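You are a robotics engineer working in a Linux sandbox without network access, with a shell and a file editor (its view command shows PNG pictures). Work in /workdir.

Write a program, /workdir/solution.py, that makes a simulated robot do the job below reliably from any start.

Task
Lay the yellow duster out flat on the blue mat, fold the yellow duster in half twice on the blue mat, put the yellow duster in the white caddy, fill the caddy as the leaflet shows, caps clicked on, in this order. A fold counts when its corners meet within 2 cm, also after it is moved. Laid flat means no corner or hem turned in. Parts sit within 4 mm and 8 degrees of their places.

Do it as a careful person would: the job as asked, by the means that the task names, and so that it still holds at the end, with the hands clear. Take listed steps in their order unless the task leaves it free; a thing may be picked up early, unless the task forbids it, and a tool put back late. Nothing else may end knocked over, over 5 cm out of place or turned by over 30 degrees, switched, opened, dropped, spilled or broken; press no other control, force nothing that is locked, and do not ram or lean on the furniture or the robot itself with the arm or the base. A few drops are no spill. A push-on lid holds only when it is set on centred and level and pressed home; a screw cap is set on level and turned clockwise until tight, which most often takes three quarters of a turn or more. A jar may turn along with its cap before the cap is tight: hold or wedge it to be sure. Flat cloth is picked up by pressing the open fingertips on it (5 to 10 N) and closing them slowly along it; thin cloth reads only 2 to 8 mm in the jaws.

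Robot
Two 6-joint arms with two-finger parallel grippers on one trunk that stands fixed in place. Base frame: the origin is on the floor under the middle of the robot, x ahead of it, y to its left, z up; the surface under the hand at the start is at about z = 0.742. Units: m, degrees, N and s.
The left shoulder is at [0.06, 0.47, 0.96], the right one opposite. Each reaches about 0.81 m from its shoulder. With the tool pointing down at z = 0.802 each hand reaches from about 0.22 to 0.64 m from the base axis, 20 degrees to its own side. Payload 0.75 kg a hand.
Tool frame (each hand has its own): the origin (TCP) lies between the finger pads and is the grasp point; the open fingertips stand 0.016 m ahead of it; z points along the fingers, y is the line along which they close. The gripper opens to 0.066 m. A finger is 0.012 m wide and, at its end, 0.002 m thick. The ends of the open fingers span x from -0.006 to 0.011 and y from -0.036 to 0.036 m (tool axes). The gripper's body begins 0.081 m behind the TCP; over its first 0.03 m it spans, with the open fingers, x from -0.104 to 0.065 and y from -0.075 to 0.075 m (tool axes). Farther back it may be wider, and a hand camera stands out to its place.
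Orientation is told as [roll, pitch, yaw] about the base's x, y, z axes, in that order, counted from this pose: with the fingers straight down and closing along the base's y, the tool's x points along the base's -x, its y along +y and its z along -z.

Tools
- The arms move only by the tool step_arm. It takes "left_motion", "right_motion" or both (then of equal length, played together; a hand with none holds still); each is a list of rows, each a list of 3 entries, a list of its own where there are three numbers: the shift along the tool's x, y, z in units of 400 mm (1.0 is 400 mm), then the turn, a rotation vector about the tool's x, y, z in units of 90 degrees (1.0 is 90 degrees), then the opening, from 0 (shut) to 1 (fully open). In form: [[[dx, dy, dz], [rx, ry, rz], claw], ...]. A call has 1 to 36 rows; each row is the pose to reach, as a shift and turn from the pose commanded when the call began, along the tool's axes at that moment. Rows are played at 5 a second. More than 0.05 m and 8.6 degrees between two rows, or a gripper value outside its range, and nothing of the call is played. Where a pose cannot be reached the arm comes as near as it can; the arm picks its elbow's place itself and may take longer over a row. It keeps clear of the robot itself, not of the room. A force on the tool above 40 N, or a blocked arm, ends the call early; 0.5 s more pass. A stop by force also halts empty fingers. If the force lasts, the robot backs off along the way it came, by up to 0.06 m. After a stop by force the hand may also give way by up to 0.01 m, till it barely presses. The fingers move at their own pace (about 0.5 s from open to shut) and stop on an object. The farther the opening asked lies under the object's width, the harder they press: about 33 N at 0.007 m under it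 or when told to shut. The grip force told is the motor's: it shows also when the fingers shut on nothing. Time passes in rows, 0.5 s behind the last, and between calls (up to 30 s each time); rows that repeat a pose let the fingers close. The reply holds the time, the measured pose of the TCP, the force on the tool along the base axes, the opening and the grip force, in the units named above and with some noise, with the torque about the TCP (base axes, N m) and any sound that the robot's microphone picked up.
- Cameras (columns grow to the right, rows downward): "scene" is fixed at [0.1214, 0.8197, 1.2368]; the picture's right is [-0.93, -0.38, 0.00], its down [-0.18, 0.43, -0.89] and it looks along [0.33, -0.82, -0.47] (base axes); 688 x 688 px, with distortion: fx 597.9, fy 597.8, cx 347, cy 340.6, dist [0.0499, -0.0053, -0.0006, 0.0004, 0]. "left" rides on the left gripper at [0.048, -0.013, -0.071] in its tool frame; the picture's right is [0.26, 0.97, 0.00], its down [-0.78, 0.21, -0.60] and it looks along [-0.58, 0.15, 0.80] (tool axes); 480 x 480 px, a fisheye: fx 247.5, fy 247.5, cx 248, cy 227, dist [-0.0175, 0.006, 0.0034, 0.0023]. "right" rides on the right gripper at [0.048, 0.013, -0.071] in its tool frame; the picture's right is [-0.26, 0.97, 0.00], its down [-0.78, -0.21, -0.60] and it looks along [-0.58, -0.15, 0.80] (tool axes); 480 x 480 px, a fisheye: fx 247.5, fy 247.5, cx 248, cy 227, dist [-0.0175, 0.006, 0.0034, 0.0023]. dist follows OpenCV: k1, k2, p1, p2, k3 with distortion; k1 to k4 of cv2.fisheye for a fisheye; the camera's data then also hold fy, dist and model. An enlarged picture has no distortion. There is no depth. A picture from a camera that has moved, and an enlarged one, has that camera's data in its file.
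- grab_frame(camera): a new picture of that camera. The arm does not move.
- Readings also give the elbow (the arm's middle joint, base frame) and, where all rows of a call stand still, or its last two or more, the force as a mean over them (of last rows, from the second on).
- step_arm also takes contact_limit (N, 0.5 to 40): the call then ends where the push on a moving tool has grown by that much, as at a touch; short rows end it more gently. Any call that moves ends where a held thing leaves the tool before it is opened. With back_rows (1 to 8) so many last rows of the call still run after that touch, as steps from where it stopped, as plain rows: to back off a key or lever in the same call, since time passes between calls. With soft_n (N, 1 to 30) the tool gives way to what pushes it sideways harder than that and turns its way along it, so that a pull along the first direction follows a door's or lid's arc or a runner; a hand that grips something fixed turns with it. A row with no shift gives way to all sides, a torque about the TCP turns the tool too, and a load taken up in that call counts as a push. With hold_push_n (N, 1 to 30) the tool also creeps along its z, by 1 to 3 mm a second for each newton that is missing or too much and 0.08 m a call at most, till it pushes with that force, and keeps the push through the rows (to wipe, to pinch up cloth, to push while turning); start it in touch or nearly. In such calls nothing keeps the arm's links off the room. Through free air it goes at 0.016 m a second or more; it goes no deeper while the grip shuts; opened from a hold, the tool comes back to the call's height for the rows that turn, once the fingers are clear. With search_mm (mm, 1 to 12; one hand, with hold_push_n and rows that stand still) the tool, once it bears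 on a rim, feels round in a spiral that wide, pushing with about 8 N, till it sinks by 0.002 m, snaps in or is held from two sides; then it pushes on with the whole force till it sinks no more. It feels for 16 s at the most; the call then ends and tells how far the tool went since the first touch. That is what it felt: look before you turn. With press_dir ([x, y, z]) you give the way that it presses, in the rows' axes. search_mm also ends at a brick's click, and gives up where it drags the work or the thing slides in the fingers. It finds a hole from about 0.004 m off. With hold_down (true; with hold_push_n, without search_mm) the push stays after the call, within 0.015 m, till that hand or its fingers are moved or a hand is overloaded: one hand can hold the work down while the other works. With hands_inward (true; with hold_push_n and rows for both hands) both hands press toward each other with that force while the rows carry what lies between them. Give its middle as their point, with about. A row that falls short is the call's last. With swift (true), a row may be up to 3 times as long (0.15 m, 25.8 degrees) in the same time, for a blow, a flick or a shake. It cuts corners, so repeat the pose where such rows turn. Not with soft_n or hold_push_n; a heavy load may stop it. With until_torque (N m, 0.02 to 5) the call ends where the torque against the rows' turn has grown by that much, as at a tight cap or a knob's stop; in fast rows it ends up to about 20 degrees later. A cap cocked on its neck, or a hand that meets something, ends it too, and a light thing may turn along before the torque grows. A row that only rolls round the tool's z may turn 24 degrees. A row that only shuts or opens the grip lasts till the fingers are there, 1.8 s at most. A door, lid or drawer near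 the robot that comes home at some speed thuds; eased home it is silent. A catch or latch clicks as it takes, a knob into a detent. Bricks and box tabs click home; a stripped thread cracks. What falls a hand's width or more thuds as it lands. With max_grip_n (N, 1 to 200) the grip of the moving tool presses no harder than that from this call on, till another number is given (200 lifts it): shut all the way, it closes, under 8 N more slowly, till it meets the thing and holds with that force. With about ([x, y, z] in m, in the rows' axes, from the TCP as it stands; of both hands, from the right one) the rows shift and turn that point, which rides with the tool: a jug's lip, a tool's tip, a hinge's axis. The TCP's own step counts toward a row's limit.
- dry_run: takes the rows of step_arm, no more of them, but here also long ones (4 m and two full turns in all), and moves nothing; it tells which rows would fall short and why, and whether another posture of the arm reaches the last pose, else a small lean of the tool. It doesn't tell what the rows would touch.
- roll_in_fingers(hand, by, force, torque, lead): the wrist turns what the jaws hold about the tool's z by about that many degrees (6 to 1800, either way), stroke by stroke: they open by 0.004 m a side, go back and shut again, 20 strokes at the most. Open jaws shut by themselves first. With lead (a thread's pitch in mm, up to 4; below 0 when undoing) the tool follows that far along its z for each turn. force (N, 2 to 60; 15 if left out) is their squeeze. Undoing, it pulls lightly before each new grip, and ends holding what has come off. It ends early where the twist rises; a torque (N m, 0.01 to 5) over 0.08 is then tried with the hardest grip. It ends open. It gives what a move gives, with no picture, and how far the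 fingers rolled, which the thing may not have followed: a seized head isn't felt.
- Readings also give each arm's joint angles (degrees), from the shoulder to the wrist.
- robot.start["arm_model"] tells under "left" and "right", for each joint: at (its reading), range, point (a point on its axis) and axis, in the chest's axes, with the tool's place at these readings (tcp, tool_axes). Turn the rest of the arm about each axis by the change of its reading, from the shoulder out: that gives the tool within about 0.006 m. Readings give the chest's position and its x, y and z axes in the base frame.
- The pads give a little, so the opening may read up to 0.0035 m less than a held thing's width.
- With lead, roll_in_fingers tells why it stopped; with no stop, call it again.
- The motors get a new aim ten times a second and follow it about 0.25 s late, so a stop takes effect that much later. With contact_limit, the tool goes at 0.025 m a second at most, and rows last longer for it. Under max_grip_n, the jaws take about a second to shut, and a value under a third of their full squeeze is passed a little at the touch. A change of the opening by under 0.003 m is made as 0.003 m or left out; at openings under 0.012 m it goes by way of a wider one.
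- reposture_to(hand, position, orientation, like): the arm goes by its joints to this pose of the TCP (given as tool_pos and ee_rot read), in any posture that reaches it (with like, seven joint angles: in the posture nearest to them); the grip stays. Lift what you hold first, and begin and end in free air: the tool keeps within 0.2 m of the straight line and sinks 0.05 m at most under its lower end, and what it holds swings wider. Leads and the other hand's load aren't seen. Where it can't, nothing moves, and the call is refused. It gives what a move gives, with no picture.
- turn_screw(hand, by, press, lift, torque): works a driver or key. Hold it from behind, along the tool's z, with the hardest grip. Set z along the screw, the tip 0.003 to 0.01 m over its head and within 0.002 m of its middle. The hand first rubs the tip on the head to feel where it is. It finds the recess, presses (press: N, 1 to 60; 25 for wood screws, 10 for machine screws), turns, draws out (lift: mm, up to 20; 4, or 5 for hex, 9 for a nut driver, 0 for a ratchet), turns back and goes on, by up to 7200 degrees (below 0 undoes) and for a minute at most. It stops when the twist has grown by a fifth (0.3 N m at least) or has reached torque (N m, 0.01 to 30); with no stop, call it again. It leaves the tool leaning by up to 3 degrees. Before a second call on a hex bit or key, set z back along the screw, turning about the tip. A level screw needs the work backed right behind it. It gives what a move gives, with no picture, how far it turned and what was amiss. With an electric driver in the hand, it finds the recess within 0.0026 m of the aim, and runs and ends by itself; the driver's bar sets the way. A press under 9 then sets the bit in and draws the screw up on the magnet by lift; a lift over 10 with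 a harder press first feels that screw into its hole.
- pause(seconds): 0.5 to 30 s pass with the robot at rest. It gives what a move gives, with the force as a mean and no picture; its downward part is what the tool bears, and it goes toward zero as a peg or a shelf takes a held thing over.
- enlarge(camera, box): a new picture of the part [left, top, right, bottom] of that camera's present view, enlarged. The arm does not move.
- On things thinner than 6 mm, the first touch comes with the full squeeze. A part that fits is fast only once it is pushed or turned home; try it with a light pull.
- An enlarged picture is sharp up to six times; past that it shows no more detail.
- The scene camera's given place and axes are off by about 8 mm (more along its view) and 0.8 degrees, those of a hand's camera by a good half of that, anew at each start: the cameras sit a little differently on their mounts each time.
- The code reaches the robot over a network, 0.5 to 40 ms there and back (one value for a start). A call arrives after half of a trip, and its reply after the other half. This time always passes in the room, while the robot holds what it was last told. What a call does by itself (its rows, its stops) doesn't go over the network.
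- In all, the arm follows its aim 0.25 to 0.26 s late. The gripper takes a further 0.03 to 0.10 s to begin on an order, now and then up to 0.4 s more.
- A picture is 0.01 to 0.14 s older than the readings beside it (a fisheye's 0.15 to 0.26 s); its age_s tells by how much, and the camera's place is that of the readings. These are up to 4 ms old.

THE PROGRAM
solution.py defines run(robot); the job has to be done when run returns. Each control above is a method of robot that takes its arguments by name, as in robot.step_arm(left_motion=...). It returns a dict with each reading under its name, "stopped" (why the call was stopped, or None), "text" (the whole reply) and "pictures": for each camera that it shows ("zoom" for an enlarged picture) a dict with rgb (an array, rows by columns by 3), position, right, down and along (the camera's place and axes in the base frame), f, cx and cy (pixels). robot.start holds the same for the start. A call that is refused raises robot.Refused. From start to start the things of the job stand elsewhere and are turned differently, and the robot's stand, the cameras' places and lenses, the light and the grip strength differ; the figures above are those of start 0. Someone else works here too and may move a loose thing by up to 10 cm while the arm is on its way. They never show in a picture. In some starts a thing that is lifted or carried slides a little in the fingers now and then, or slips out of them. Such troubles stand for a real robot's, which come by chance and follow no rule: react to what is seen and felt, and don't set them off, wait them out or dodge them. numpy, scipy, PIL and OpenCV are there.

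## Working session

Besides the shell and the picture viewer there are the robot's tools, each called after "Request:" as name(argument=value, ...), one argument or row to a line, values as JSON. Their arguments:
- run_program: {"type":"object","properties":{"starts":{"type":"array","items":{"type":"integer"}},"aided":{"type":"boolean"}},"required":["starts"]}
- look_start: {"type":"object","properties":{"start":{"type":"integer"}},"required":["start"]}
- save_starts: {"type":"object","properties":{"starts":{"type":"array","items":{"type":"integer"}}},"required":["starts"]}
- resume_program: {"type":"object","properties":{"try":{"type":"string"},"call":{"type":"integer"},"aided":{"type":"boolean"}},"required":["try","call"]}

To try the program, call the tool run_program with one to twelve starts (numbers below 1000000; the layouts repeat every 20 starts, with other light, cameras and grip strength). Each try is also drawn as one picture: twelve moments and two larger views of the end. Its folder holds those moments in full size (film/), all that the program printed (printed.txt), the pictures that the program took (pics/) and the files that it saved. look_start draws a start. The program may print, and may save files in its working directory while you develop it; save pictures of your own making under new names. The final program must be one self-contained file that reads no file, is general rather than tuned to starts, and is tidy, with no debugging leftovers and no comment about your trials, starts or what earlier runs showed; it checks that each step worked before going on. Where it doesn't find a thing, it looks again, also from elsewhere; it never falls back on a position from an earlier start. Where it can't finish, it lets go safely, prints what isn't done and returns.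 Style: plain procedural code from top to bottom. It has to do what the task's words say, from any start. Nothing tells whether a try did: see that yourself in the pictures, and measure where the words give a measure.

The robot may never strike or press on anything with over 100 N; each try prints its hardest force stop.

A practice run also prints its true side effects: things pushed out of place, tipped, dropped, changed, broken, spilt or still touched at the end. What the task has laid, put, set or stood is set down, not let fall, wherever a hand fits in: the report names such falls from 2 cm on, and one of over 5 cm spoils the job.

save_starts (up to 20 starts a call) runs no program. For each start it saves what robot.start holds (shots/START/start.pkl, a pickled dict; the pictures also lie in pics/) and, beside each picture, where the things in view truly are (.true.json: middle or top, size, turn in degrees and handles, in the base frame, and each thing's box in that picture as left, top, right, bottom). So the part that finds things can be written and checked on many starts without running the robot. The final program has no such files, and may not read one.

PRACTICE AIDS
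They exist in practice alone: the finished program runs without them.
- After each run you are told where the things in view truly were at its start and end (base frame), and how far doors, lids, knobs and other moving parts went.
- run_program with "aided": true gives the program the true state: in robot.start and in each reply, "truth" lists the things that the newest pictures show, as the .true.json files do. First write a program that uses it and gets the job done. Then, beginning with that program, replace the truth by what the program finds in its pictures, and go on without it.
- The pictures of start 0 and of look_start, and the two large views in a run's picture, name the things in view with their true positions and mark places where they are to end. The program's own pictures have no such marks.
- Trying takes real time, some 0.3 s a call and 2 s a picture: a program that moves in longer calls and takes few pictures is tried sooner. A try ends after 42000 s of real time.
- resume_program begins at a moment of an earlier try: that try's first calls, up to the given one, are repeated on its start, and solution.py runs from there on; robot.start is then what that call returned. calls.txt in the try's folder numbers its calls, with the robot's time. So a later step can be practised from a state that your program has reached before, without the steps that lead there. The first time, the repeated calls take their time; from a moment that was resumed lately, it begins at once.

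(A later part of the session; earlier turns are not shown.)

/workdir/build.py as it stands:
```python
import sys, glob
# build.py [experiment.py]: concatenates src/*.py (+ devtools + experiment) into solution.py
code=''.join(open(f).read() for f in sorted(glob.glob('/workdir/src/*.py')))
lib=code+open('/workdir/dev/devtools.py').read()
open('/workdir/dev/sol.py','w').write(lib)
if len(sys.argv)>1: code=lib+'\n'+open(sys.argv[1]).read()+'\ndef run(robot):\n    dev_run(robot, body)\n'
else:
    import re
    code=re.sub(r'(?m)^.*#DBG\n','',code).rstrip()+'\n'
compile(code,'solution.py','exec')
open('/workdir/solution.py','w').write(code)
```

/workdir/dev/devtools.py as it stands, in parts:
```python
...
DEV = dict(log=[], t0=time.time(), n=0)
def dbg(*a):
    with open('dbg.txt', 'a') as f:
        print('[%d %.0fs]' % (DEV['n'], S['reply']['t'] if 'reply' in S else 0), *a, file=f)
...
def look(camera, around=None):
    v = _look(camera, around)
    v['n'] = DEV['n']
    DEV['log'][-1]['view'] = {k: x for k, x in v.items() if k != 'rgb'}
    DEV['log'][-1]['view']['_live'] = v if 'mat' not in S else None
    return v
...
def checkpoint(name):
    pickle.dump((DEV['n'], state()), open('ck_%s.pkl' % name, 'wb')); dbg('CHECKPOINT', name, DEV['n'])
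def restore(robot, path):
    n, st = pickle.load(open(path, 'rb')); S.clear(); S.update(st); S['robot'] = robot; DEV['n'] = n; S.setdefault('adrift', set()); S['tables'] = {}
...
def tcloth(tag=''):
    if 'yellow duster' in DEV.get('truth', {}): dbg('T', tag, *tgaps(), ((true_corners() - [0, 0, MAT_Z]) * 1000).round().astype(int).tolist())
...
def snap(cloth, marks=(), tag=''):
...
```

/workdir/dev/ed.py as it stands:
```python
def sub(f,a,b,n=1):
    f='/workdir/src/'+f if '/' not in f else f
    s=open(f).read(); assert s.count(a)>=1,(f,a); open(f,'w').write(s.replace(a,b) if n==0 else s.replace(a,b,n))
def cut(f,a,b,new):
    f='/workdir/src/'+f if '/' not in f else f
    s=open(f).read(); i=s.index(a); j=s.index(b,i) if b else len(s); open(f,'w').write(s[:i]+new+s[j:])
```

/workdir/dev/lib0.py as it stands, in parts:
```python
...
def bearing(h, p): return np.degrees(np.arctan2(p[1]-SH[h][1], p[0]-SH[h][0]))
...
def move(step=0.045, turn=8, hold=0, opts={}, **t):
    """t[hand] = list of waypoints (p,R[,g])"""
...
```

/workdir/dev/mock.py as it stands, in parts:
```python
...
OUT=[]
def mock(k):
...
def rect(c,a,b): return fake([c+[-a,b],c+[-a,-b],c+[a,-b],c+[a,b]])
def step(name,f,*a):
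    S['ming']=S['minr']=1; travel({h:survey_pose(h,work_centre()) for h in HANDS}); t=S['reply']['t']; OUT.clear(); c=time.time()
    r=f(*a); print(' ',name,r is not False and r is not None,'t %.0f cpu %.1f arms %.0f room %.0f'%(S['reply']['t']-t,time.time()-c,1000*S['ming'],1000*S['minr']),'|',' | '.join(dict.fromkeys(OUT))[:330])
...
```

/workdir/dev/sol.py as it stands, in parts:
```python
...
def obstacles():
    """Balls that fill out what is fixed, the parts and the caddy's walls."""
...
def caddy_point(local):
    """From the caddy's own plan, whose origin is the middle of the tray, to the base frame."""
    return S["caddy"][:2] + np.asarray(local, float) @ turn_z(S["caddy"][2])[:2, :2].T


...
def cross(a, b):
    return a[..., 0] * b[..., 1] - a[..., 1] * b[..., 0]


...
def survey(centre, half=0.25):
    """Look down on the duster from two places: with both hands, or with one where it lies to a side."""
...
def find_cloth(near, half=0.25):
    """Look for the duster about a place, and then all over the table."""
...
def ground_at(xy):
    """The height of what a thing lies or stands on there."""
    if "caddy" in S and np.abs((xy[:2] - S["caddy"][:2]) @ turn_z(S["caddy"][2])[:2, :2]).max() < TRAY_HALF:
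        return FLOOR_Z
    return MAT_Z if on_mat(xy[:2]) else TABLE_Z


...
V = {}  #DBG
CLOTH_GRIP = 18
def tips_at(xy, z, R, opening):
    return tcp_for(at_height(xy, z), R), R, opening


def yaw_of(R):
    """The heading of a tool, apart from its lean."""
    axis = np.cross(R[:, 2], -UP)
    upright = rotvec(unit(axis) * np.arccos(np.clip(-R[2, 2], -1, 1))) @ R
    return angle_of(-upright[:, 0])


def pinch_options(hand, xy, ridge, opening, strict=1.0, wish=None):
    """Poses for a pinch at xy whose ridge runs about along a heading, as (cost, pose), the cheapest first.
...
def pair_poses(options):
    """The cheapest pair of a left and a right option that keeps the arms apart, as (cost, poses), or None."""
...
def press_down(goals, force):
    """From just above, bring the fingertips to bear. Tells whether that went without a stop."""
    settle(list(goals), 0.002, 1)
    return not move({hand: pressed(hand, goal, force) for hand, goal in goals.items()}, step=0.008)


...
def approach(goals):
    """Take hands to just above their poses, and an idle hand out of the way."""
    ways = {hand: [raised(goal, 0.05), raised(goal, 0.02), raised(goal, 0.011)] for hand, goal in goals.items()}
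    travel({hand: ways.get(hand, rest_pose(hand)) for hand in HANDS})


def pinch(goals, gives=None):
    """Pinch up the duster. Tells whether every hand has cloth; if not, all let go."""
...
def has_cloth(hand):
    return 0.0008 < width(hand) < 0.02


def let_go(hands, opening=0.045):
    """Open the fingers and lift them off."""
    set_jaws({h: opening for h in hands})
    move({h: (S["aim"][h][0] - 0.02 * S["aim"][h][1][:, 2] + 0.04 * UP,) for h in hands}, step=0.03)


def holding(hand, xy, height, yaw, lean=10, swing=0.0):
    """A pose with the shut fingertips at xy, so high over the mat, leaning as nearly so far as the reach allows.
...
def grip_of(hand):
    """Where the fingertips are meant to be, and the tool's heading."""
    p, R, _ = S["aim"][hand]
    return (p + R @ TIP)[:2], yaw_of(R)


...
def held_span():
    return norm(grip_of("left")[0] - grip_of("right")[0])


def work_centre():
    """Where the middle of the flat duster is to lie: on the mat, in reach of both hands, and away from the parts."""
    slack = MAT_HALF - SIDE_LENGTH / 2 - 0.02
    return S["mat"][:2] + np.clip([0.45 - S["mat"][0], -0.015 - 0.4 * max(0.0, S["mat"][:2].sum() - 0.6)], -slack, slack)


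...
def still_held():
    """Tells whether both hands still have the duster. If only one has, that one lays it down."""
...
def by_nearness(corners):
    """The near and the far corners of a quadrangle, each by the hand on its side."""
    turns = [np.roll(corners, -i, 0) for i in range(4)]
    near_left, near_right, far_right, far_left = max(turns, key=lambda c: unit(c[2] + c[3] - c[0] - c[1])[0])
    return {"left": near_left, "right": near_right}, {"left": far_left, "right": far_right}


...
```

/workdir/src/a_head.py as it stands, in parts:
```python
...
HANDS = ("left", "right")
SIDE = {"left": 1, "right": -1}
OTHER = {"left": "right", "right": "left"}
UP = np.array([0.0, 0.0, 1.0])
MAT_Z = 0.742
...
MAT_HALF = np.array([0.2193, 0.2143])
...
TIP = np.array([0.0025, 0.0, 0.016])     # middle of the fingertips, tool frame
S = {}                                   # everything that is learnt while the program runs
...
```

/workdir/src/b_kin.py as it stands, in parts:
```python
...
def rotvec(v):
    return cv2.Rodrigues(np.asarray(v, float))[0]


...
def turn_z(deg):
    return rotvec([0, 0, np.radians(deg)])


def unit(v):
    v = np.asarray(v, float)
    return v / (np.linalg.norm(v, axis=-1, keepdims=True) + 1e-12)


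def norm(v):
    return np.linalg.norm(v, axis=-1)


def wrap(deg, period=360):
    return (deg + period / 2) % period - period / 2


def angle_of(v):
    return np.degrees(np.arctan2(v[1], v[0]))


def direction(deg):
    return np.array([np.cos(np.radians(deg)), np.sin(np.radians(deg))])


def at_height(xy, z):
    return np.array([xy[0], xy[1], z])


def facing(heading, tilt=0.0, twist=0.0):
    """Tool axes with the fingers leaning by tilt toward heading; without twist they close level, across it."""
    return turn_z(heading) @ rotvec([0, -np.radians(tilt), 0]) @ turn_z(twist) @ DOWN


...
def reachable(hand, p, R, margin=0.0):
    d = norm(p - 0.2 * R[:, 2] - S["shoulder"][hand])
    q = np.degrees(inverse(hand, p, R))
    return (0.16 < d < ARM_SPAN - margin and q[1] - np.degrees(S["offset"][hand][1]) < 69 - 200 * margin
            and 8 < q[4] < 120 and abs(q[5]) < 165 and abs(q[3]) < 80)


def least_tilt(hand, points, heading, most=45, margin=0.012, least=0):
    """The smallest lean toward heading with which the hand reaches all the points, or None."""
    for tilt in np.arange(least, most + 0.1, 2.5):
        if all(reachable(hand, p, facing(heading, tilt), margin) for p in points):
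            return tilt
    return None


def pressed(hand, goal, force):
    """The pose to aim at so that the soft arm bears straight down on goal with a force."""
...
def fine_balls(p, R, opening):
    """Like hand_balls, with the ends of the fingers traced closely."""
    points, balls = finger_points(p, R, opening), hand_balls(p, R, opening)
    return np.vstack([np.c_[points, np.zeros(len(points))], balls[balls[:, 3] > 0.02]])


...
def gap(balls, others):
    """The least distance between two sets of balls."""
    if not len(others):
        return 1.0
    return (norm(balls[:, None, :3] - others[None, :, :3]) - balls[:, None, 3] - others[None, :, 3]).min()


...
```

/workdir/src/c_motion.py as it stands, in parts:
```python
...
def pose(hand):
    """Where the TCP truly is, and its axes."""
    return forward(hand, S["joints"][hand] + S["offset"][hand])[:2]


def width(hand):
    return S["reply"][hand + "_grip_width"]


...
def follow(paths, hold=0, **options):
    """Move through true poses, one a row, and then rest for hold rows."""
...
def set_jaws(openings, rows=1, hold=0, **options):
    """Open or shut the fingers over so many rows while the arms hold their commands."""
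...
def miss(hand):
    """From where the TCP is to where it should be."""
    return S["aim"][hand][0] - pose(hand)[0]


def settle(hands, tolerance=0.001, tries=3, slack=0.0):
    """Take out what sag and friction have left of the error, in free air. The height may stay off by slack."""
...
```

```bash
cd /workdir && cp -r src dev/src_036a
cat > src/j_fold.py <<'E'


# ---------------------------------------------------------------- folding the duster and putting it away

LAYER = 0.0013


def tipped(R, toward, by):
    """Tool axes swung so that the fingers point more toward a direction of the plan."""
    return rotvec(np.radians(by) * np.cross(at_height(toward, 0), UP)) @ R


def pointing(hand, xy, height, R, toward, wish):
    """A pose with the shut fingertips at xy, swung toward a direction by as nearly the wished angle as reach and room allow."""
    room, goals = obstacles(), []
    for by in sorted(np.arange(-50, 51, 2.5), key=lambda by: abs(by - wish)):
        goal = tips_at(xy, MAT_Z + height, tipped(R, toward, by), 0.0)
        body = fine_balls(goal[0], goal[1], 0.03)
        if reachable(hand, *goal[:2], 0.004) and gap(body, room) > 0.006 and (body[:, 2] - body[:, 3])[body[:, 3] > 0].min() > MAT_Z + 0.004:
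            return goal
        goals.append(goal)
    dbg('unreached', hand, np.round(xy, 3), height)  #DBG
    return min(goals, key=lambda goal: norm(goal[0] - 0.2 * goal[1][:, 2] - S["shoulder"][hand]))


def folding_hand():
    return "right" if S["mat"][1] < -0.015 else "left"


def first_fold(cloth):
    """Lift the duster by the middles of its sides, so that it falls in half, and lay it down toward the robot."""
    near, far = by_nearness(cloth["corners"])
    middles = {h: (near[h] + far[h]) / 2 + V['mid_off'] * unit(far[h] - near[h]) for h in HANDS}
    across = unit(middles["left"] - middles["right"])
    found = pair_poses({h: pinch_options(h, middles[h] - SIDE[h] * V['mid_in'] * across, angle_of(across), V['mid'], 20, -SIDE[h] * 90) for h in HANDS})
    snap(cloth, found[1], 'flat')  #DBG
    if not found or not pinch(found[1]):
        return False
    tcloth('pinched')  #DBG
    end = np.array([max(S["mat"][0] - MAT_HALF[0] + 0.025, 0.30), S["mat"][1] + np.clip(SIDE[folding_hand()] * 0.075 - S["mat"][1], -0.04, 0.04)])
    start, span, ahead = end + [0.23, 0], held_span(), np.array([1.0, 0.0])
    turn, middle = turn_z(90 - angle_of(across)), (grip_of("left")[0] + grip_of("right")[0]) / 2
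    axes = {h: turn @ S["aim"][h][1] for h in HANDS}

    def ways(marks):
        return {h: [pointing(h, xy + [0, SIDE[h] * span / 2], height, axes[h], ahead, lean) for xy, height, lean in marks] for h in HANDS}

    move(ways([(middle, 0.1, 10), ((middle + start) / 2, 0.18, 20), (start, 0.18, 20)]), step=0.03, hold=2)
    tcloth('hang')  #DBG
    if not still_held():
        return False
    move(ways([(start + t * (end - start), h, lean) for t, h, lean in ((0.08, 0.145, 20), (0.35, 0.10, 25), (0.6, 0.055, V['lean1']), (0.8, 0.03, V['lean1']), (1, 0.02, V['lean1']))]), step=0.025, hold=1)
    tcloth('down')  #DBG
    let_go(HANDS)
    return True


def edge_at(cloth, near, inward):
    """The point of the outline on the line through a point, on the side that inward points away from."""
    off = cloth["outline"] - near
    return near + inward * (off[np.abs(cross(off, inward)) < 0.012] @ inward).min()


def sweep_axes(hand, points, inward):
    """The most upright tool axes, closing along inward, that reach all the points; or None."""
    for skew in (0, 7.5, 15, 22.5):
        heading = bearing(hand, points[0]) + wrap(angle_of(inward) + 90 - bearing(hand, points[0]), 180)
        heading += skew * np.sign(wrap(bearing(hand, points[0]) - heading))
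        tilt = least_tilt(hand, points, heading, 45, 0.006, V['tilt'])
        if tilt is not None:
            return facing(heading, tilt)
    return None


def sweep_up(hand, edge, inward, R, layers, depth):
    """Pin all layers with one fingertip, and with the other sweep their edge up against it. Returns where they were pinned."""
    pin, thick = edge + depth * inward, layers * LAYER * V['thick']
    along = R[:2, 1] * np.sign(R[:2, 1] @ inward)

    def bearing_pose(opening):
        roll = np.degrees(np.arcsin(thick / max(opening, 3.5 * thick)))
        height = ground_at(edge) + 0.0055 * np.sqrt(1 - R[2, 2] ** 2) - 0.001 + min(thick, opening / 3.5) / 2
        return tips_at(pin - along * max(opening, 0.006) / 2, height, tipped(R, along, roll), opening)

    first = bearing_pose(depth + V['outside'])
    approach({hand: first})
    if not press_down({hand: first}, V['press']):
        return None
    peek(hand, 'pressed')  #DBG
    openings = np.linspace(first[2], 0.006, V['rows'] + 1)[1:]
    for part in np.array_split(openings, V['calls']):  #DBG
        follow({hand: [pressed(hand, bearing_pose(opening), V['press']) for opening in part]}, max_grip_n=CLOTH_GRIP)  #DBG
        peek(hand, 'pin %s' % ((pose(hand)[0] + pose(hand)[1] @ TIP + at_height(along, 0) * width(hand) / 2 - at_height(pin, MAT_Z)) * 1000).round(1))  #DBG
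    set_jaws({hand: 0.0}, hold=1, max_grip_n=CLOTH_GRIP)
    peek(hand, 'shut')  #DBG
    move({hand: tips_at(pin + 0.004 * inward, MAT_Z + 0.03, R, 0.0)}, step=0.015, hold=1)
    peek(hand, 'lifted')  #DBG
    return pin if has_cloth(hand) else None


def second_fold(cloth):
    """Take up one end of the strip, both layers, and lay it on the other end."""
    near, far = by_nearness(cloth["corners"])
    hand, first, second = folding_hand(), V['from'], OTHER[V['from']]
    inward = {h: unit(near[OTHER[h]] + far[OTHER[h]] - near[h] - far[h]) for h in HANDS}
    ends = {h: edge_at(cloth, far[h] + V['from_corner'] * unit(near[h] - far[h]), inward[h]) for h in HANDS}
    target = ends[second] + (V['depth'] + V['short']) * inward[second]
    R = sweep_axes(hand, [at_height(xy, MAT_Z + z) for xy in (ends[first] + 0.01 * inward[first], target) for z in (0.01, 0.05)], inward[first])
    snap(cloth, [ends[first], target], 'strip')  #DBG
    pin = None if R is None else sweep_up(hand, ends[first], inward[first], R, 2, V['depth'])
    if pin is None:
        let_go([hand])
        return False
    length = norm(target - pin)
    way = [pointing(hand, pin + t * (target - pin), h * length, R, inward[second], lean * V['lean2'])
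           for t, h, lean in ((0.1, 0.18, 0), (0.3, 0.36, 0), (0.5, 0.44, 0.2), (0.7, 0.35, 0.5), (0.9, 0.18, 0.9), (1, V['low'] / length, 1))]
    move({hand: way[:3]}, step=0.03, hold=1); peek(hand, 'top', 0.12)  #DBG
    move({hand: way[3:]}, step=0.02)
    settle([hand], 0.002, 1)
    peek(hand, 'over', 0.1)  #DBG
    set_jaws({hand: 0.05}, rows=2)
    peek(hand, 'opened', 0.1)  #DBG
    move({hand: (S["aim"][hand][0] + at_height(-0.02 * inward[second], 0.05),)}, step=0.02)
    peek(hand, 'off', 0.1)  #DBG
    return True


def put_away(cloth):
    """Take the folded duster up by its right side and draw it over the caddy's wall into the tray."""
    near, far = by_nearness(cloth["corners"])
    inward = unit(near["left"] + far["left"] - near["right"] - far["right"])
    edge = edge_at(cloth, (near["right"] + far["right"]) / 2, inward)
    depth, length = V['depth3'], np.ptp(cloth["outline"] @ inward)
    R = sweep_axes("right", [at_height(edge + 0.01 * inward, MAT_Z + z) for z in (0.01, 0.05)], inward)
    snap(cloth, [edge], 'packet')  #DBG
    pin = None if R is None else sweep_up("right", edge, inward, R, 4, depth)
    if pin is None:
        let_go(["right"])
        return False
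    R = turn_z(wrap(S["caddy"][2] + 90 - angle_of(inward))) @ R
    back, last = direction(S["caddy"][2] + 90), depth - length / 2 - 0.006
    marks = [(max(0.15, (pin - S["caddy"][:2]) @ back - 0.09), 0.05), (0.09, 0.075), (0.0, 0.075), (last + 0.01, 0.05), (last, 0.02)]
    way = [pointing("right", caddy_point([0, across]), height, R, back, 0) for across, height in marks]
    move({"right": way[:2]}, step=0.02, hold=1); peek('right', 'wall', 0.12)  #DBG
    move({"right": way[2:]}, step=0.02)
    peek('right', 'in', 0.12)  #DBG
    let_go(["right"], 0.03)
    return True
E
cat >> dev/devtools.py <<'E'
def peek(hand, tag, half=0.04, scene=True):
    dbg('P', tag, 'w', width(hand), 'f', S['reply'][hand + '_grip_force'], 'F', S['reply'][hand + '_force'], 'miss', (miss(hand) * 1000).round(1).tolist()); tcloth(tag)
    if V.get('peek'):
        p, R = pose(hand); tip = p + R @ TIP
        box = np.array([tip + half * np.array([a, b, c]) for a in (-1, 1) for b in (-1, 1) for c in (-0.5, 0.5)])
        cam = hand if half < 0.06 else 'scene'
        im = cv2.resize(look(cam, box)['rgb'], (400, 400), interpolation=cv2.INTER_AREA)
        cv2.putText(im, '%d %s' % (DEV['n'], tag), (3, 16), 0, 0.55, (255, 255, 255), 1); cv2.imwrite('peek_%04d.png' % DEV['n'], im[..., ::-1])
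E
cat > peeks.py <<'E'
import sys,glob,cv2,numpy as np,os
size=int(sys.argv[2]); cols=int(sys.argv[3])
fs=[]
for d in sorted(glob.glob('/workdir/runs/'+sys.argv[1])):
    f=sorted(glob.glob(d+'/peek_*.png')+glob.glob(d+'/snap_*.png'),key=lambda f:f[-8:-4])
    if len(sys.argv)>4: f=f[int(sys.argv[4]):int(sys.argv[5]) if len(sys.argv)>5 else None]
    fs+=f
ims=[cv2.resize(cv2.imread(f),(size,size),interpolation=cv2.INTER_AREA) for f in fs]
while len(ims)%cols: ims.append(ims[0]*0)
cv2.imwrite('/workdir/v/a.png',np.vstack([np.hstack(ims[i:i+cols]) for i in range(0,len(ims),cols)])); print(len(fs))
E
cat > dev/e12.py <<'E'
def body(robot):
    V.update(peek=1,mid=0.044,mid_in=0.013,mid_off=0.0,lean1=35,tilt=12,thick=1.0,outside=0.008,press=8,rows=6,calls=3,from_corner=0.065,depth=0.028,short=0.004,lean2=30,low=0.014,depth3=0.035)
    V['from']='right'
    restore(robot,'/workdir/runs/035_start4317/ck_flat.pkl')
    cloth=find_cloth(work_centre()); tcloth('FLAT')
    ok=first_fold(cloth); cloth=find_cloth(work_centre()); tcloth('FOLD1'); checkpoint('f1')
    if not ok: return
    ok=second_fold(cloth); cloth=find_cloth(work_centre()); tcloth('FOLD2'); checkpoint('f2')
    if cloth['share']>0.33: snap(cloth,(),'bad'); return
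    put_away(cloth)
    cloth=survey(S['caddy'][:2]); tcloth('TRAY'); snap(cloth,(),'tray')
E
python3 build.py dev/e12.py; cat dev/mock.py | cut -c1-220
```

```text
# kinematic stand-in for checking cloth code paths offline: python3 dev/mock.py layouts...
import sys,glob; sys.path.insert(0,'/workdir/dev')
import sol
from sol import *
OUT=[]
def mock(k):
    log,vs=load_run('030_start2406'); DEV['truth']={}
    for g in glob.glob('/workdir/shots/%d/**/*.true.json'%k,recursive=True):
        j=json.load(open(g)); j=j if isinstance(j,list) else j.get('things',j)
        for t in j: DEV['truth'].setdefault(t['name']+('2' if t['name']=='white caddy' and 'centre' in t else ''),t)
    S['mat']=np.r_[truth('blue mat')['top'][:2],0]; S['parts']={}; true_parts(); S['adrift']=set(); S.update({'last seen':{},'stowed':set(),'clicks':0})
    if k==18: del S['parts']['blower']
    for h in HANDS: S['offset'][h]*=0; S['aim'][h]=rest_pose(h); S['joints'][h]=inverse(h,*rest_pose(h)[:2]); S['command'][h]=rest_pose(h)[:2]
    S['reply']['t']=0
    def send(rows,**o):
        n=len(next(iter(rows.values()))); S['reply']['t']+=0.5+0.2*n; ob=obstacles()
        for i in range(n):
            for h,r in rows.items():
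                p,R,op=r[i]; S['command'][h]=(p,R); q=inverse(h,p,R,S['joints'][h])
                if np.abs(q-S['joints'][h]).max()>0.6: OUT.append('JUMP %s %s %s'%(h,np.degrees(S['joints'][h]).round(),np.degrees(q).round()))
                if norm(forward(h,q)[0]-p)>0.003: OUT.append('UNREACH %s %s'%(h,p.round(3)))
                if abs(q[3])>1.5 or abs(q[5])>2.97 or not 0.05<q[4]<2.15: OUT.append('WRIST %s %s'%(h,np.degrees(q).round()))
                S['joints'][h]=q; S['reply'][h+'_grip_width']=max(op,0.002); S['reply'][h+'_grip_force']=30
                S['minr']=min(S['minr'],gap(fine_balls(*pose(h),width(h)),ob))
            S['ming']=min(S['ming'],arms_gap(*[(*pose(h),width(h)) for h in HANDS]))
    sol.send=send; sol.command_for=lambda h,q: forward(h,q)[:2]; sol.look=lambda *a:None; sol.tcloth=sol.snap=sol.checkpoint=lambda *a:None
    sol.hem_at=lambda v,near,out: near
    sol.dbg=lambda *a: OUT.append(' '.join(map(str,a))) if a[0] in('short','lean') else OUT.append(str([x[:3] for x in a[1:]])) if a[0]=='nip' else OUT.append('slack %s'%a[1]) if a[0]=='laid' and a[1] else None
def fake(corners):
    c=np.array(corners,float); c=c if cross(c[1]-c[0],c[2]-c[1])>0 else c[::-1]
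    cells=np.zeros(PLAN.shape[:2],np.uint8); cv2.fillPoly(cells,[np.round((c-PLAN[0,0])/CELL)[:,::-1].astype(np.int32)],1)
    o=outline_of(cells); return dict(corners=c,centre=PLAN[cells>0].mean(0),outline=o,tips=outline_tips(o),share=cells.sum()*(CELL/SIDE_LENGTH)**2)
def rect(c,a,b): return fake([c+[-a,b],c+[-a,-b],c+[a,-b],c+[a,b]])
def step(name,f,*a):
    S['ming']=S['minr']=1; travel({h:survey_pose(h,work_centre()) for h in HANDS}); t=S['reply']['t']; OUT.clear(); c=time.time()
    r=f(*a); print(' ',name,r is not False and r is not None,'t %.0f cpu %.1f arms %.0f room %.0f'%(S['reply']['t']-t,time.time()-c,1000*S['ming'],1000*S['minr']),'|',' | '.join(dict.fromkeys(OUT))[:330])
if __name__=='__main__':
  V.update(steps=12,unp=4,give=0.008,inset=0.018,open=0.032,mid=0.044,mid_in=0.013,c_in=0.022,c_open=0.034,back=0.033,m_in=0.014,m_open=0.04,inset3=0.025,open3=0.06,put='stack',put_unp=1)
  for k in map(int,sys.argv[1:]):
    mock(k); m=S['mat'][:2]; print('LAYOUT',k,m); c=work_centre(); sq=rect(c,.155,.155)
    h=m+[-.135,.34]
    step('fetch',fetch,fake([h+[.097,-.035],h+[.04,.07],h+[-.06,.06],h+[-.06,-.08]]),unit([1,-.35]),0)
    step('kite',lambda:spread_away(best_pair(fake([c+[.16,.16],c+[-.08,.06],c+[-.13,-.12],c+[.02,-.11]]),True,0)))
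    step('tri',lambda:spread_away(best_pair(fake([c+[.17,.185],c+[-.12,.1],c+[-.03,-.185]]),False,0)))
    step('toward',spread_toward,sq,0)
    step('smooth',lambda:smooth(rect(c,.148,.148)) or 1)
    step('fold1',first_fold,sq); y=grip_of('left')[0][1]; s=np.sign(y); x=max(m[0]-.2193+.015,.275)+.156; st=rect(np.array([x,y-s*.075]),.156,.075)
    lo=OTHER[closed_side()]; near,far=by_nearness(st['corners'])
    for row,sg in ((near,1),(far,-1)):
        g=hover_pose(lo,row[lo],unit([sg,-SIDE[lo]])); print('   hover',g and (round(yaw_of(g[1])),round(np.degrees(np.arccos(-g[1][2,2]))),g[0][2].round(3)),end='')
    print()
    step('fold2',second_fold,st); e=(grip_of('left')[0]+grip_of('right')[0])/2
    for V['put'] in ('stack','closed'): step('put'+V['put'],put_away,rect(e-[.075,0],.075,.075))
```

```bash
cd /workdir && cat > dev/m10.py <<'E'
import sys; sys.path.insert(0,'/workdir/dev')
from mock import *
import re
exec(re.search(r"V\.update\(.*\)",open('/workdir/dev/e12.py').read()).group(0))
for k in map(int,sys.argv[1:]):
    mock(k); m=S['mat'][:2]; print('LAYOUT',k,m); c=work_centre(); sq=rect(c,.155,.155); sol.peek=lambda *a:None
    old=sol.dbg; sol.dbg=lambda *a: OUT.append(' '.join(map(str,a))) if a[0]=='unreached' else old(*a)
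    lean=lambda h:(S['aim'][h][1][:,2]*100).round().tolist()
    step('fold1',first_fold,sq); e=(grip_of('left')[0]+grip_of('right')[0])/2; print('   ',e.round(3),lean('left'),lean('right'))
    e=np.array([max(S["mat"][0] - MAT_HALF[0] + 0.025, 0.30), S["mat"][1] + np.clip(SIDE[folding_hand()] * 0.075 - S["mat"][1], -0.04, 0.04)])
    for V['from'] in HANDS:
        step('fold2'+V['from'],second_fold,rect(e+[.075,0],.075,.156)); print('   ',lean(folding_hand()))
        step('put',put_away,rect(e+[.075,-SIDE[V['from']]*.078],.075,.078)); print('   ',lean('right'))
E
python3 dev/m10.py 17 0 1 8 4 2>&1 | cut -c1-260
```

```text
LAYOUT 17 [ 0.516 -0.04 ]
  fold1 True t 14 cpu 0.7 arms 85 room 20 | [('l', 18, -90), ('r', 18, 90)]
    [ 0.315 -0.075] [48.0, -31.0, -82.0] [21.0, 31.0, -93.0]
  fold2left True t 16 cpu 0.1 arms 85 room 14 | 
    [49.0, 14.0, -86.0]
  put True t 16 cpu 0.1 arms 85 room -4 | 
    [21.0, 0.0, -98.0]
  fold2right True t 16 cpu 0.2 arms 85 room -5 | JUMP right [ 40.  28. 124. -73.   6. 114.] [  39.   28.  125. -110.    3.  152.] | WRIST right [  39.   28.  125. -110.    3.  152.] | JUMP right [  39.   28.  125. -110.    3.  152.] [ 41.  27. 123. -59.   8. 1
    [41.0, -4.0, -91.0]
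  put True t 17 cpu 0.1 arms 85 room 18 | 
    [21.0, 0.0, -98.0]
LAYOUT 0 [0.466 0.01 ]
  fold1 True t 14 cpu 0.7 arms 52 room 11 | [('l', 18, -90), ('r', 18, 90)]
    [0.294 0.05 ] [17.0, -31.0, -94.0] [40.0, 31.0, -86.0]
  fold2left True t 16 cpu 0.1 arms 52 room 64 | WRIST left [  44.   28.  126. -109.    6.  148.] | JUMP left [  44.   28.  126. -109.    6.  148.] [  43.   28.  126. -145.    5. -176.] | WRIST left [  43.   28.  126. -145.    5. -176.] | JUMP left [  43.   28.
    [45.0, -2.0, -89.0]
  put True t 16 cpu 0.1 arms 52 room 18 | 
    [21.0, 0.0, -98.0]
  fold2right True t 16 cpu 0.1 arms 52 room 66 | 
    [42.0, -21.0, -88.0]
  put True t 18 cpu 0.2 arms 52 room 17 | 
    [33.0, 0.0, -94.0]
LAYOUT 1 [0.566 0.11 ]
  fold1 True t 14 cpu 0.5 arms 114 room 13 | [('l', 18, -90), ('r', 18, 90)]
    [0.364 0.075] [25.0, -31.0, -92.0] [48.0, 31.0, -82.0]
  fold2left True t 16 cpu 0.1 arms 116 room 21 | WRIST left [ 37.  32. 117. -86.  11. 115.] | WRIST left [ 37.  32. 118. -90.  10. 119.] | WRIST left [  36.   32.  118. -101.    8.  131.] | JUMP left [  36.   32.  118. -101.    8.  131.] [  35.   32.  119. -14
    [53.0, -3.0, -85.0]
  put True t 16 cpu 0.1 arms 128 room -7 | 
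    [21.0, 0.0, -98.0]
  fold2right False t 2 cpu 0.0 arms 128 room 82 | WRIST left [ 41.  34.  11.   0. 127.   0.]
    [11.0, -9.0, -99.0]
  put True t 18 cpu 0.2 arms 128 room 16 | 
    [56.0, 12.0, -82.0]
LAYOUT 8 [ 0.466 -0.09 ]
  fold1 True t 14 cpu 0.6 arms 107 room 8 | [('l', 18, -90), ('r', 18, 90)]
    [ 0.294 -0.075] [44.0, -31.0, -84.0] [17.0, 31.0, -94.0]
  fold2left True t 16 cpu 0.1 arms 109 room 58 | 
    [53.0, 4.0, -85.0]
  put True t 16 cpu 0.1 arms 112 room 18 | 
    [21.0, 0.0, -98.0]
  fold2right True t 16 cpu 0.1 arms 112 room 35 | 
    [29.0, 0.0, -96.0]
  put True t 18 cpu 0.1 arms 112 room 18 | 
    [21.0, 0.0, -98.0]
LAYOUT 4 [0.516 0.01 ]
  fold1 True t 14 cpu 0.5 arms 72 room 19 | [('l', 12, -90), ('r', 18, 90)]
    [0.314 0.049] [37.0, -21.0, -90.0] [44.0, 31.0, -84.0]
  fold2left True t 16 cpu 0.1 arms 69 room 19 | WRIST left [ 39.  29. 122. -35.  -0.  62.] | WRIST left [ 38.  30. 123. -52.  -4.  80.] | WRIST left [ 40.  28. 121. -35.   2.  64.]
    [44.0, -8.0, -90.0]
  put True t 16 cpu 0.1 arms 72 room 18 | 
    [21.0, 0.0, -98.0]
  fold2right False t 2 cpu 0.0 arms 72 room 85 | WRIST left [ 49.  34.  11.   0. 127.   0.]
    [9.0, -11.0, -99.0]
  put True t 18 cpu 0.1 arms 72 room 16 | 
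    [45.0, 0.0, -89.0]
```

```bash
cd /workdir && PYTHONPATH=dev python3 - <<'E'
from ed import *
cut('src/j_fold.py','def pointing(','def folding_hand','''def pointing(hand, xy, height, R, toward, wish):
    """A pose with the shut fingertips at xy, swung toward a direction as nearly by the wished angle, and sideways as little, as reach and room allow."""
    room, side = obstacles(), direction(angle_of(toward) + 90)
    swings = [(by, aside) for by in np.arange(-50, 51, 2.5) for aside in np.arange(-40, 41, 2.5)]
    for by, aside in sorted(swings, key=lambda swing: (swing[0] - wish) ** 2 + V['aside'] * swing[1] ** 2):
        goal = tips_at(xy, MAT_Z + height, tipped(tipped(R, side, aside), toward, by), 0.0)
        if reachable(hand, *goal[:2], 0.004):
            body = fine_balls(*goal[:2], 0.012)
            if gap(body, room) > 0.005 and (body[:, 2] - body[:, 3])[body[:, 3] > 0].min() > MAT_Z + 0.004:
                return goal
    dbg('unreached', hand, np.round(xy, 3), height)  #DBG
    return holding(hand, xy, height, yaw_of(R))


''')
sub('src/j_fold.py',"[(middle, 0.1, 10), ((middle + start) / 2, 0.18, 20), (start, 0.18, 20)]","[(middle, 0.1, 5), ((middle + start) / 2, 0.18, V['lean1']), (start, 0.18, V['lean1'])]")
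sub('src/j_fold.py',"(0.08, 0.145, 20), (0.35, 0.10, 25)","(0.08, 0.145, V['lean1']), (0.35, 0.10, V['lean1'])")
sub('src/j_fold.py',"""[at_height(xy, MAT_Z + z) for xy in (ends[first] + 0.01 * inward[first], target) for z in (0.01, 0.05)]""","""[at_height(ends[first] + 0.01 * inward[first], MAT_Z + z) for z in (0.01, 0.05)]""")
sub('src/j_fold.py',"tilt = least_tilt(hand, points, heading, 45, 0.006, V['tilt'])","tilt = least_tilt(hand, points, heading, 45, 0.006, V['tilt']) or least_tilt(hand, points, heading, 45, 0.006)")
sub('dev/e12.py',"lean1=35,tilt=12","lean1=10,aside=2,tilt=7.5")
sub('dev/e12.py',"mid_off=0.0,","mid_off=0.002,")
E
python3 build.py dev/e12.py; python3 dev/m10.py 17 0 1 8 4 2>&1 | cut -c1-200
```

```text
LAYOUT 17 [ 0.516 -0.04 ]
  fold1 True t 14 cpu 0.6 arms 85 room 20 | [('l', 18, -90), ('r', 18, 90)]
    [ 0.318 -0.075] [17.0, -31.0, -94.0] [17.0, 31.0, -94.0]
  fold2left True t 16 cpu 0.2 arms 85 room -0 | JUMP right [ 40.  23. 123. -46.   3.  81.] [  35.   25.  123. -114.   -7.  147.] | WRIST right [  35.   25.  123. -114.   -7.  147.] | WRIST right [  33
    [30.0, 39.0, -87.0]
  put True t 16 cpu 0.1 arms 85 room -4 | WRIST right [  44.   14.   62. -180.  -96. -177.] | WRIST right [  43.   12.   71. -180.  -88. -172.] | WRIST right [  42.   10.   79. -179.  -82. -167.] | WR
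    [13.0, 0.0, -99.0]
  fold2right True t 16 cpu 0.2 arms 85 room -2 | 
    [34.0, -0.0, -94.0]
  put True t 17 cpu 0.1 arms 85 room 18 | 
    [13.0, 0.0, -99.0]
LAYOUT 0 [0.466 0.01 ]
  fold1 True t 14 cpu 0.7 arms 52 room 20 | [('l', 18, -90), ('r', 18, 90)]
    [0.297 0.05 ] [17.0, -31.0, -94.0] [17.0, 31.0, -94.0]
  fold2left True t 16 cpu 0.5 arms 52 room 85 | 
    [26.0, -13.0, -96.0]
  put True t 16 cpu 0.2 arms 52 room 18 | 
    [13.0, 0.0, -99.0]
  fold2right True t 16 cpu 0.3 arms 52 room 61 | 
    [44.0, -22.0, -87.0]
  put True t 18 cpu 0.2 arms 52 room 17 | 
    [34.0, 0.0, -94.0]
LAYOUT 1 [0.566 0.11 ]
  fold1 True t 14 cpu 1.0 arms 112 room 15 | [('l', 18, -90), ('r', 15, 90)]
    [0.368 0.076] [17.0, -31.0, -94.0] [17.0, 26.0, -95.0]
  fold2left True t 15 cpu 0.5 arms 113 room 30 | 
    [30.0, -17.0, -94.0]
  put True t 16 cpu 0.2 arms 128 room -7 | 
    [13.0, 0.0, -99.0]
  fold2right True t 16 cpu 0.2 arms 128 room 0 | JUMP left [ 40.  25. 114. -57.   3.  86.] [  37.   26.  115. -130.   -3.  158.] | WRIST left [  37.   26.  115. -130.   -3.  158.] | WRIST left [  34. 
    [36.0, -40.0, -84.0]
  put True t 18 cpu 0.1 arms 128 room 16 | WRIST left [  39.   13.   60. -180.  -99. -179.] | WRIST left [  37.    8.   70. -180.  -96. -178.] | WRIST left [  35.    3.   78. -180.  -94. -177.] | WRIS
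    [53.0, 12.0, -84.0]
LAYOUT 8 [ 0.466 -0.09 ]
  fold1 True t 14 cpu 0.5 arms 107 room 21 | [('l', 18, -90), ('r', 18, 90)]
    [ 0.297 -0.075] [17.0, -31.0, -94.0] [17.0, 31.0, -94.0]
  fold2left True t 16 cpu 0.1 arms 108 room 49 | 
    [42.0, 20.0, -88.0]
  put True t 16 cpu 0.2 arms 112 room 18 | 
    [13.0, 0.0, -99.0]
  fold2right True t 16 cpu 0.3 arms 112 room 36 | 
    [26.0, 0.0, -97.0]
  put True t 18 cpu 0.2 arms 112 room 18 | 
    [13.0, 0.0, -99.0]
LAYOUT 4 [0.516 0.01 ]
  fold1 True t 14 cpu 0.6 arms 72 room 19 | [('l', 12, -90), ('r', 18, 90)]
    [0.318 0.049] [17.0, -21.0, -96.0] [17.0, 31.0, -94.0]
  fold2left True t 15 cpu 0.2 arms 72 room 14 | 
    [26.0, -17.0, -95.0]
  put True t 16 cpu 0.1 arms 72 room 18 | 
    [13.0, 0.0, -99.0]
  fold2right True t 16 cpu 0.2 arms 72 room 23 | 
    [44.0, -24.0, -86.0]
  put True t 18 cpu 0.1 arms 72 room 16 | 
    [46.0, 0.0, -89.0]
```

```bash
cd /workdir && PYTHONPATH=dev python3 - <<'E'
from ed import *
sub('src/j_fold.py','S["mat"][1], -0.04, 0.04)','S["mat"][1], -0.03, 0.04)')
sub('dev/m10.py','S["mat"][1], -0.04, 0.04)','S["mat"][1], -0.03, 0.04)')
E
python3 build.py dev/e12.py; python3 dev/m10.py 17 | cut -c1-100
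```

```text
LAYOUT 17 [ 0.516 -0.04 ]
  fold1 True t 14 cpu 0.8 arms 85 room 20 | [('l', 18, -90), ('r', 18, 90)]
    [ 0.318 -0.07 ] [17.0, -31.0, -94.0] [17.0, 31.0, -94.0]
  fold2left True t 16 cpu 0.2 arms 85 room 2 | JUMP right [ 41.  24. 123. -45.   3.  81.] [  36.   2
    [30.0, 39.0, -87.0]
  put True t 16 cpu 0.2 arms 85 room -1 | WRIST right [  44.   14.   62. -180.  -96. -177.] | WRIST 
    [13.0, -0.0, -99.0]
  fold2right True t 16 cpu 0.3 arms 85 room 0 | 
    [30.0, 4.0, -95.0]
  put True t 18 cpu 0.2 arms 85 room 18 | 
    [13.0, 0.0, -99.0]
```

Request:
resume_program(
  try="035_start4317",
  call=84,
  aided=true,
)

```text
start 4317: the program ran to its end; ended at 167 s after 40 calls; force stops 0; side effects: none; picture: runs/036_start4317/film.png
truly, at the start (base frame, m): yellow duster middle [0.367, 0.277, 0.766], its own corners [[0.42, 0.317, 0.741], [0.464, 0.243, 0.741], [0.327, 0.285, 0.802], [0.314, 0.368, 0.741]], 20% lying open; blue mat top [0.516, -0.04, 0.742], turned -90.0 degrees; white caddy top [0.469, -0.375, 0.745], turned -90.0 degrees; screen mist bottle middle [0.608, 0.233, 0.79], turned -59.0 degrees; swab tube middle [0.736, 0.234, 0.781], turned -174.0 degrees; lens brush middle [0.691, 0.312, 0.783], turned 100.0 degrees; air blower middle [0.528, 0.382, 0.797], turned 180.0 degrees; bottle cap middle [0.498, 0.298, 0.755], turned -40.0 degrees; tube cap middle [0.668, 0.263, 0.747], turned 102.0 degrees
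truly, at the end (base frame, m): yellow duster middle [0.397, -0.015, 0.749], its own corners [[0.461, 0.089, 0.743], [0.457, 0.078, 0.745], [0.466, 0.067, 0.766], [0.49, -0.117, 0.743]], 31% lying open; blue mat top [0.516, -0.04, 0.742], turned -90.0 degrees; white caddy top [0.469, -0.375, 0.745], turned -90.0 degrees; screen mist bottle middle [0.608, 0.233, 0.79], turned -59.0 degrees; swab tube middle [0.736, 0.234, 0.781], turned -174.0 degrees; lens brush middle [0.691, 0.312, 0.783], turned 100.0 degrees; air blower middle [0.528, 0.382, 0.797], turned 180.0 degrees; bottle cap middle [0.498, 0.298, 0.755], turned -40.0 degrees; tube cap middle [0.668, 0.263, 0.747], turned 102.0 degrees
```

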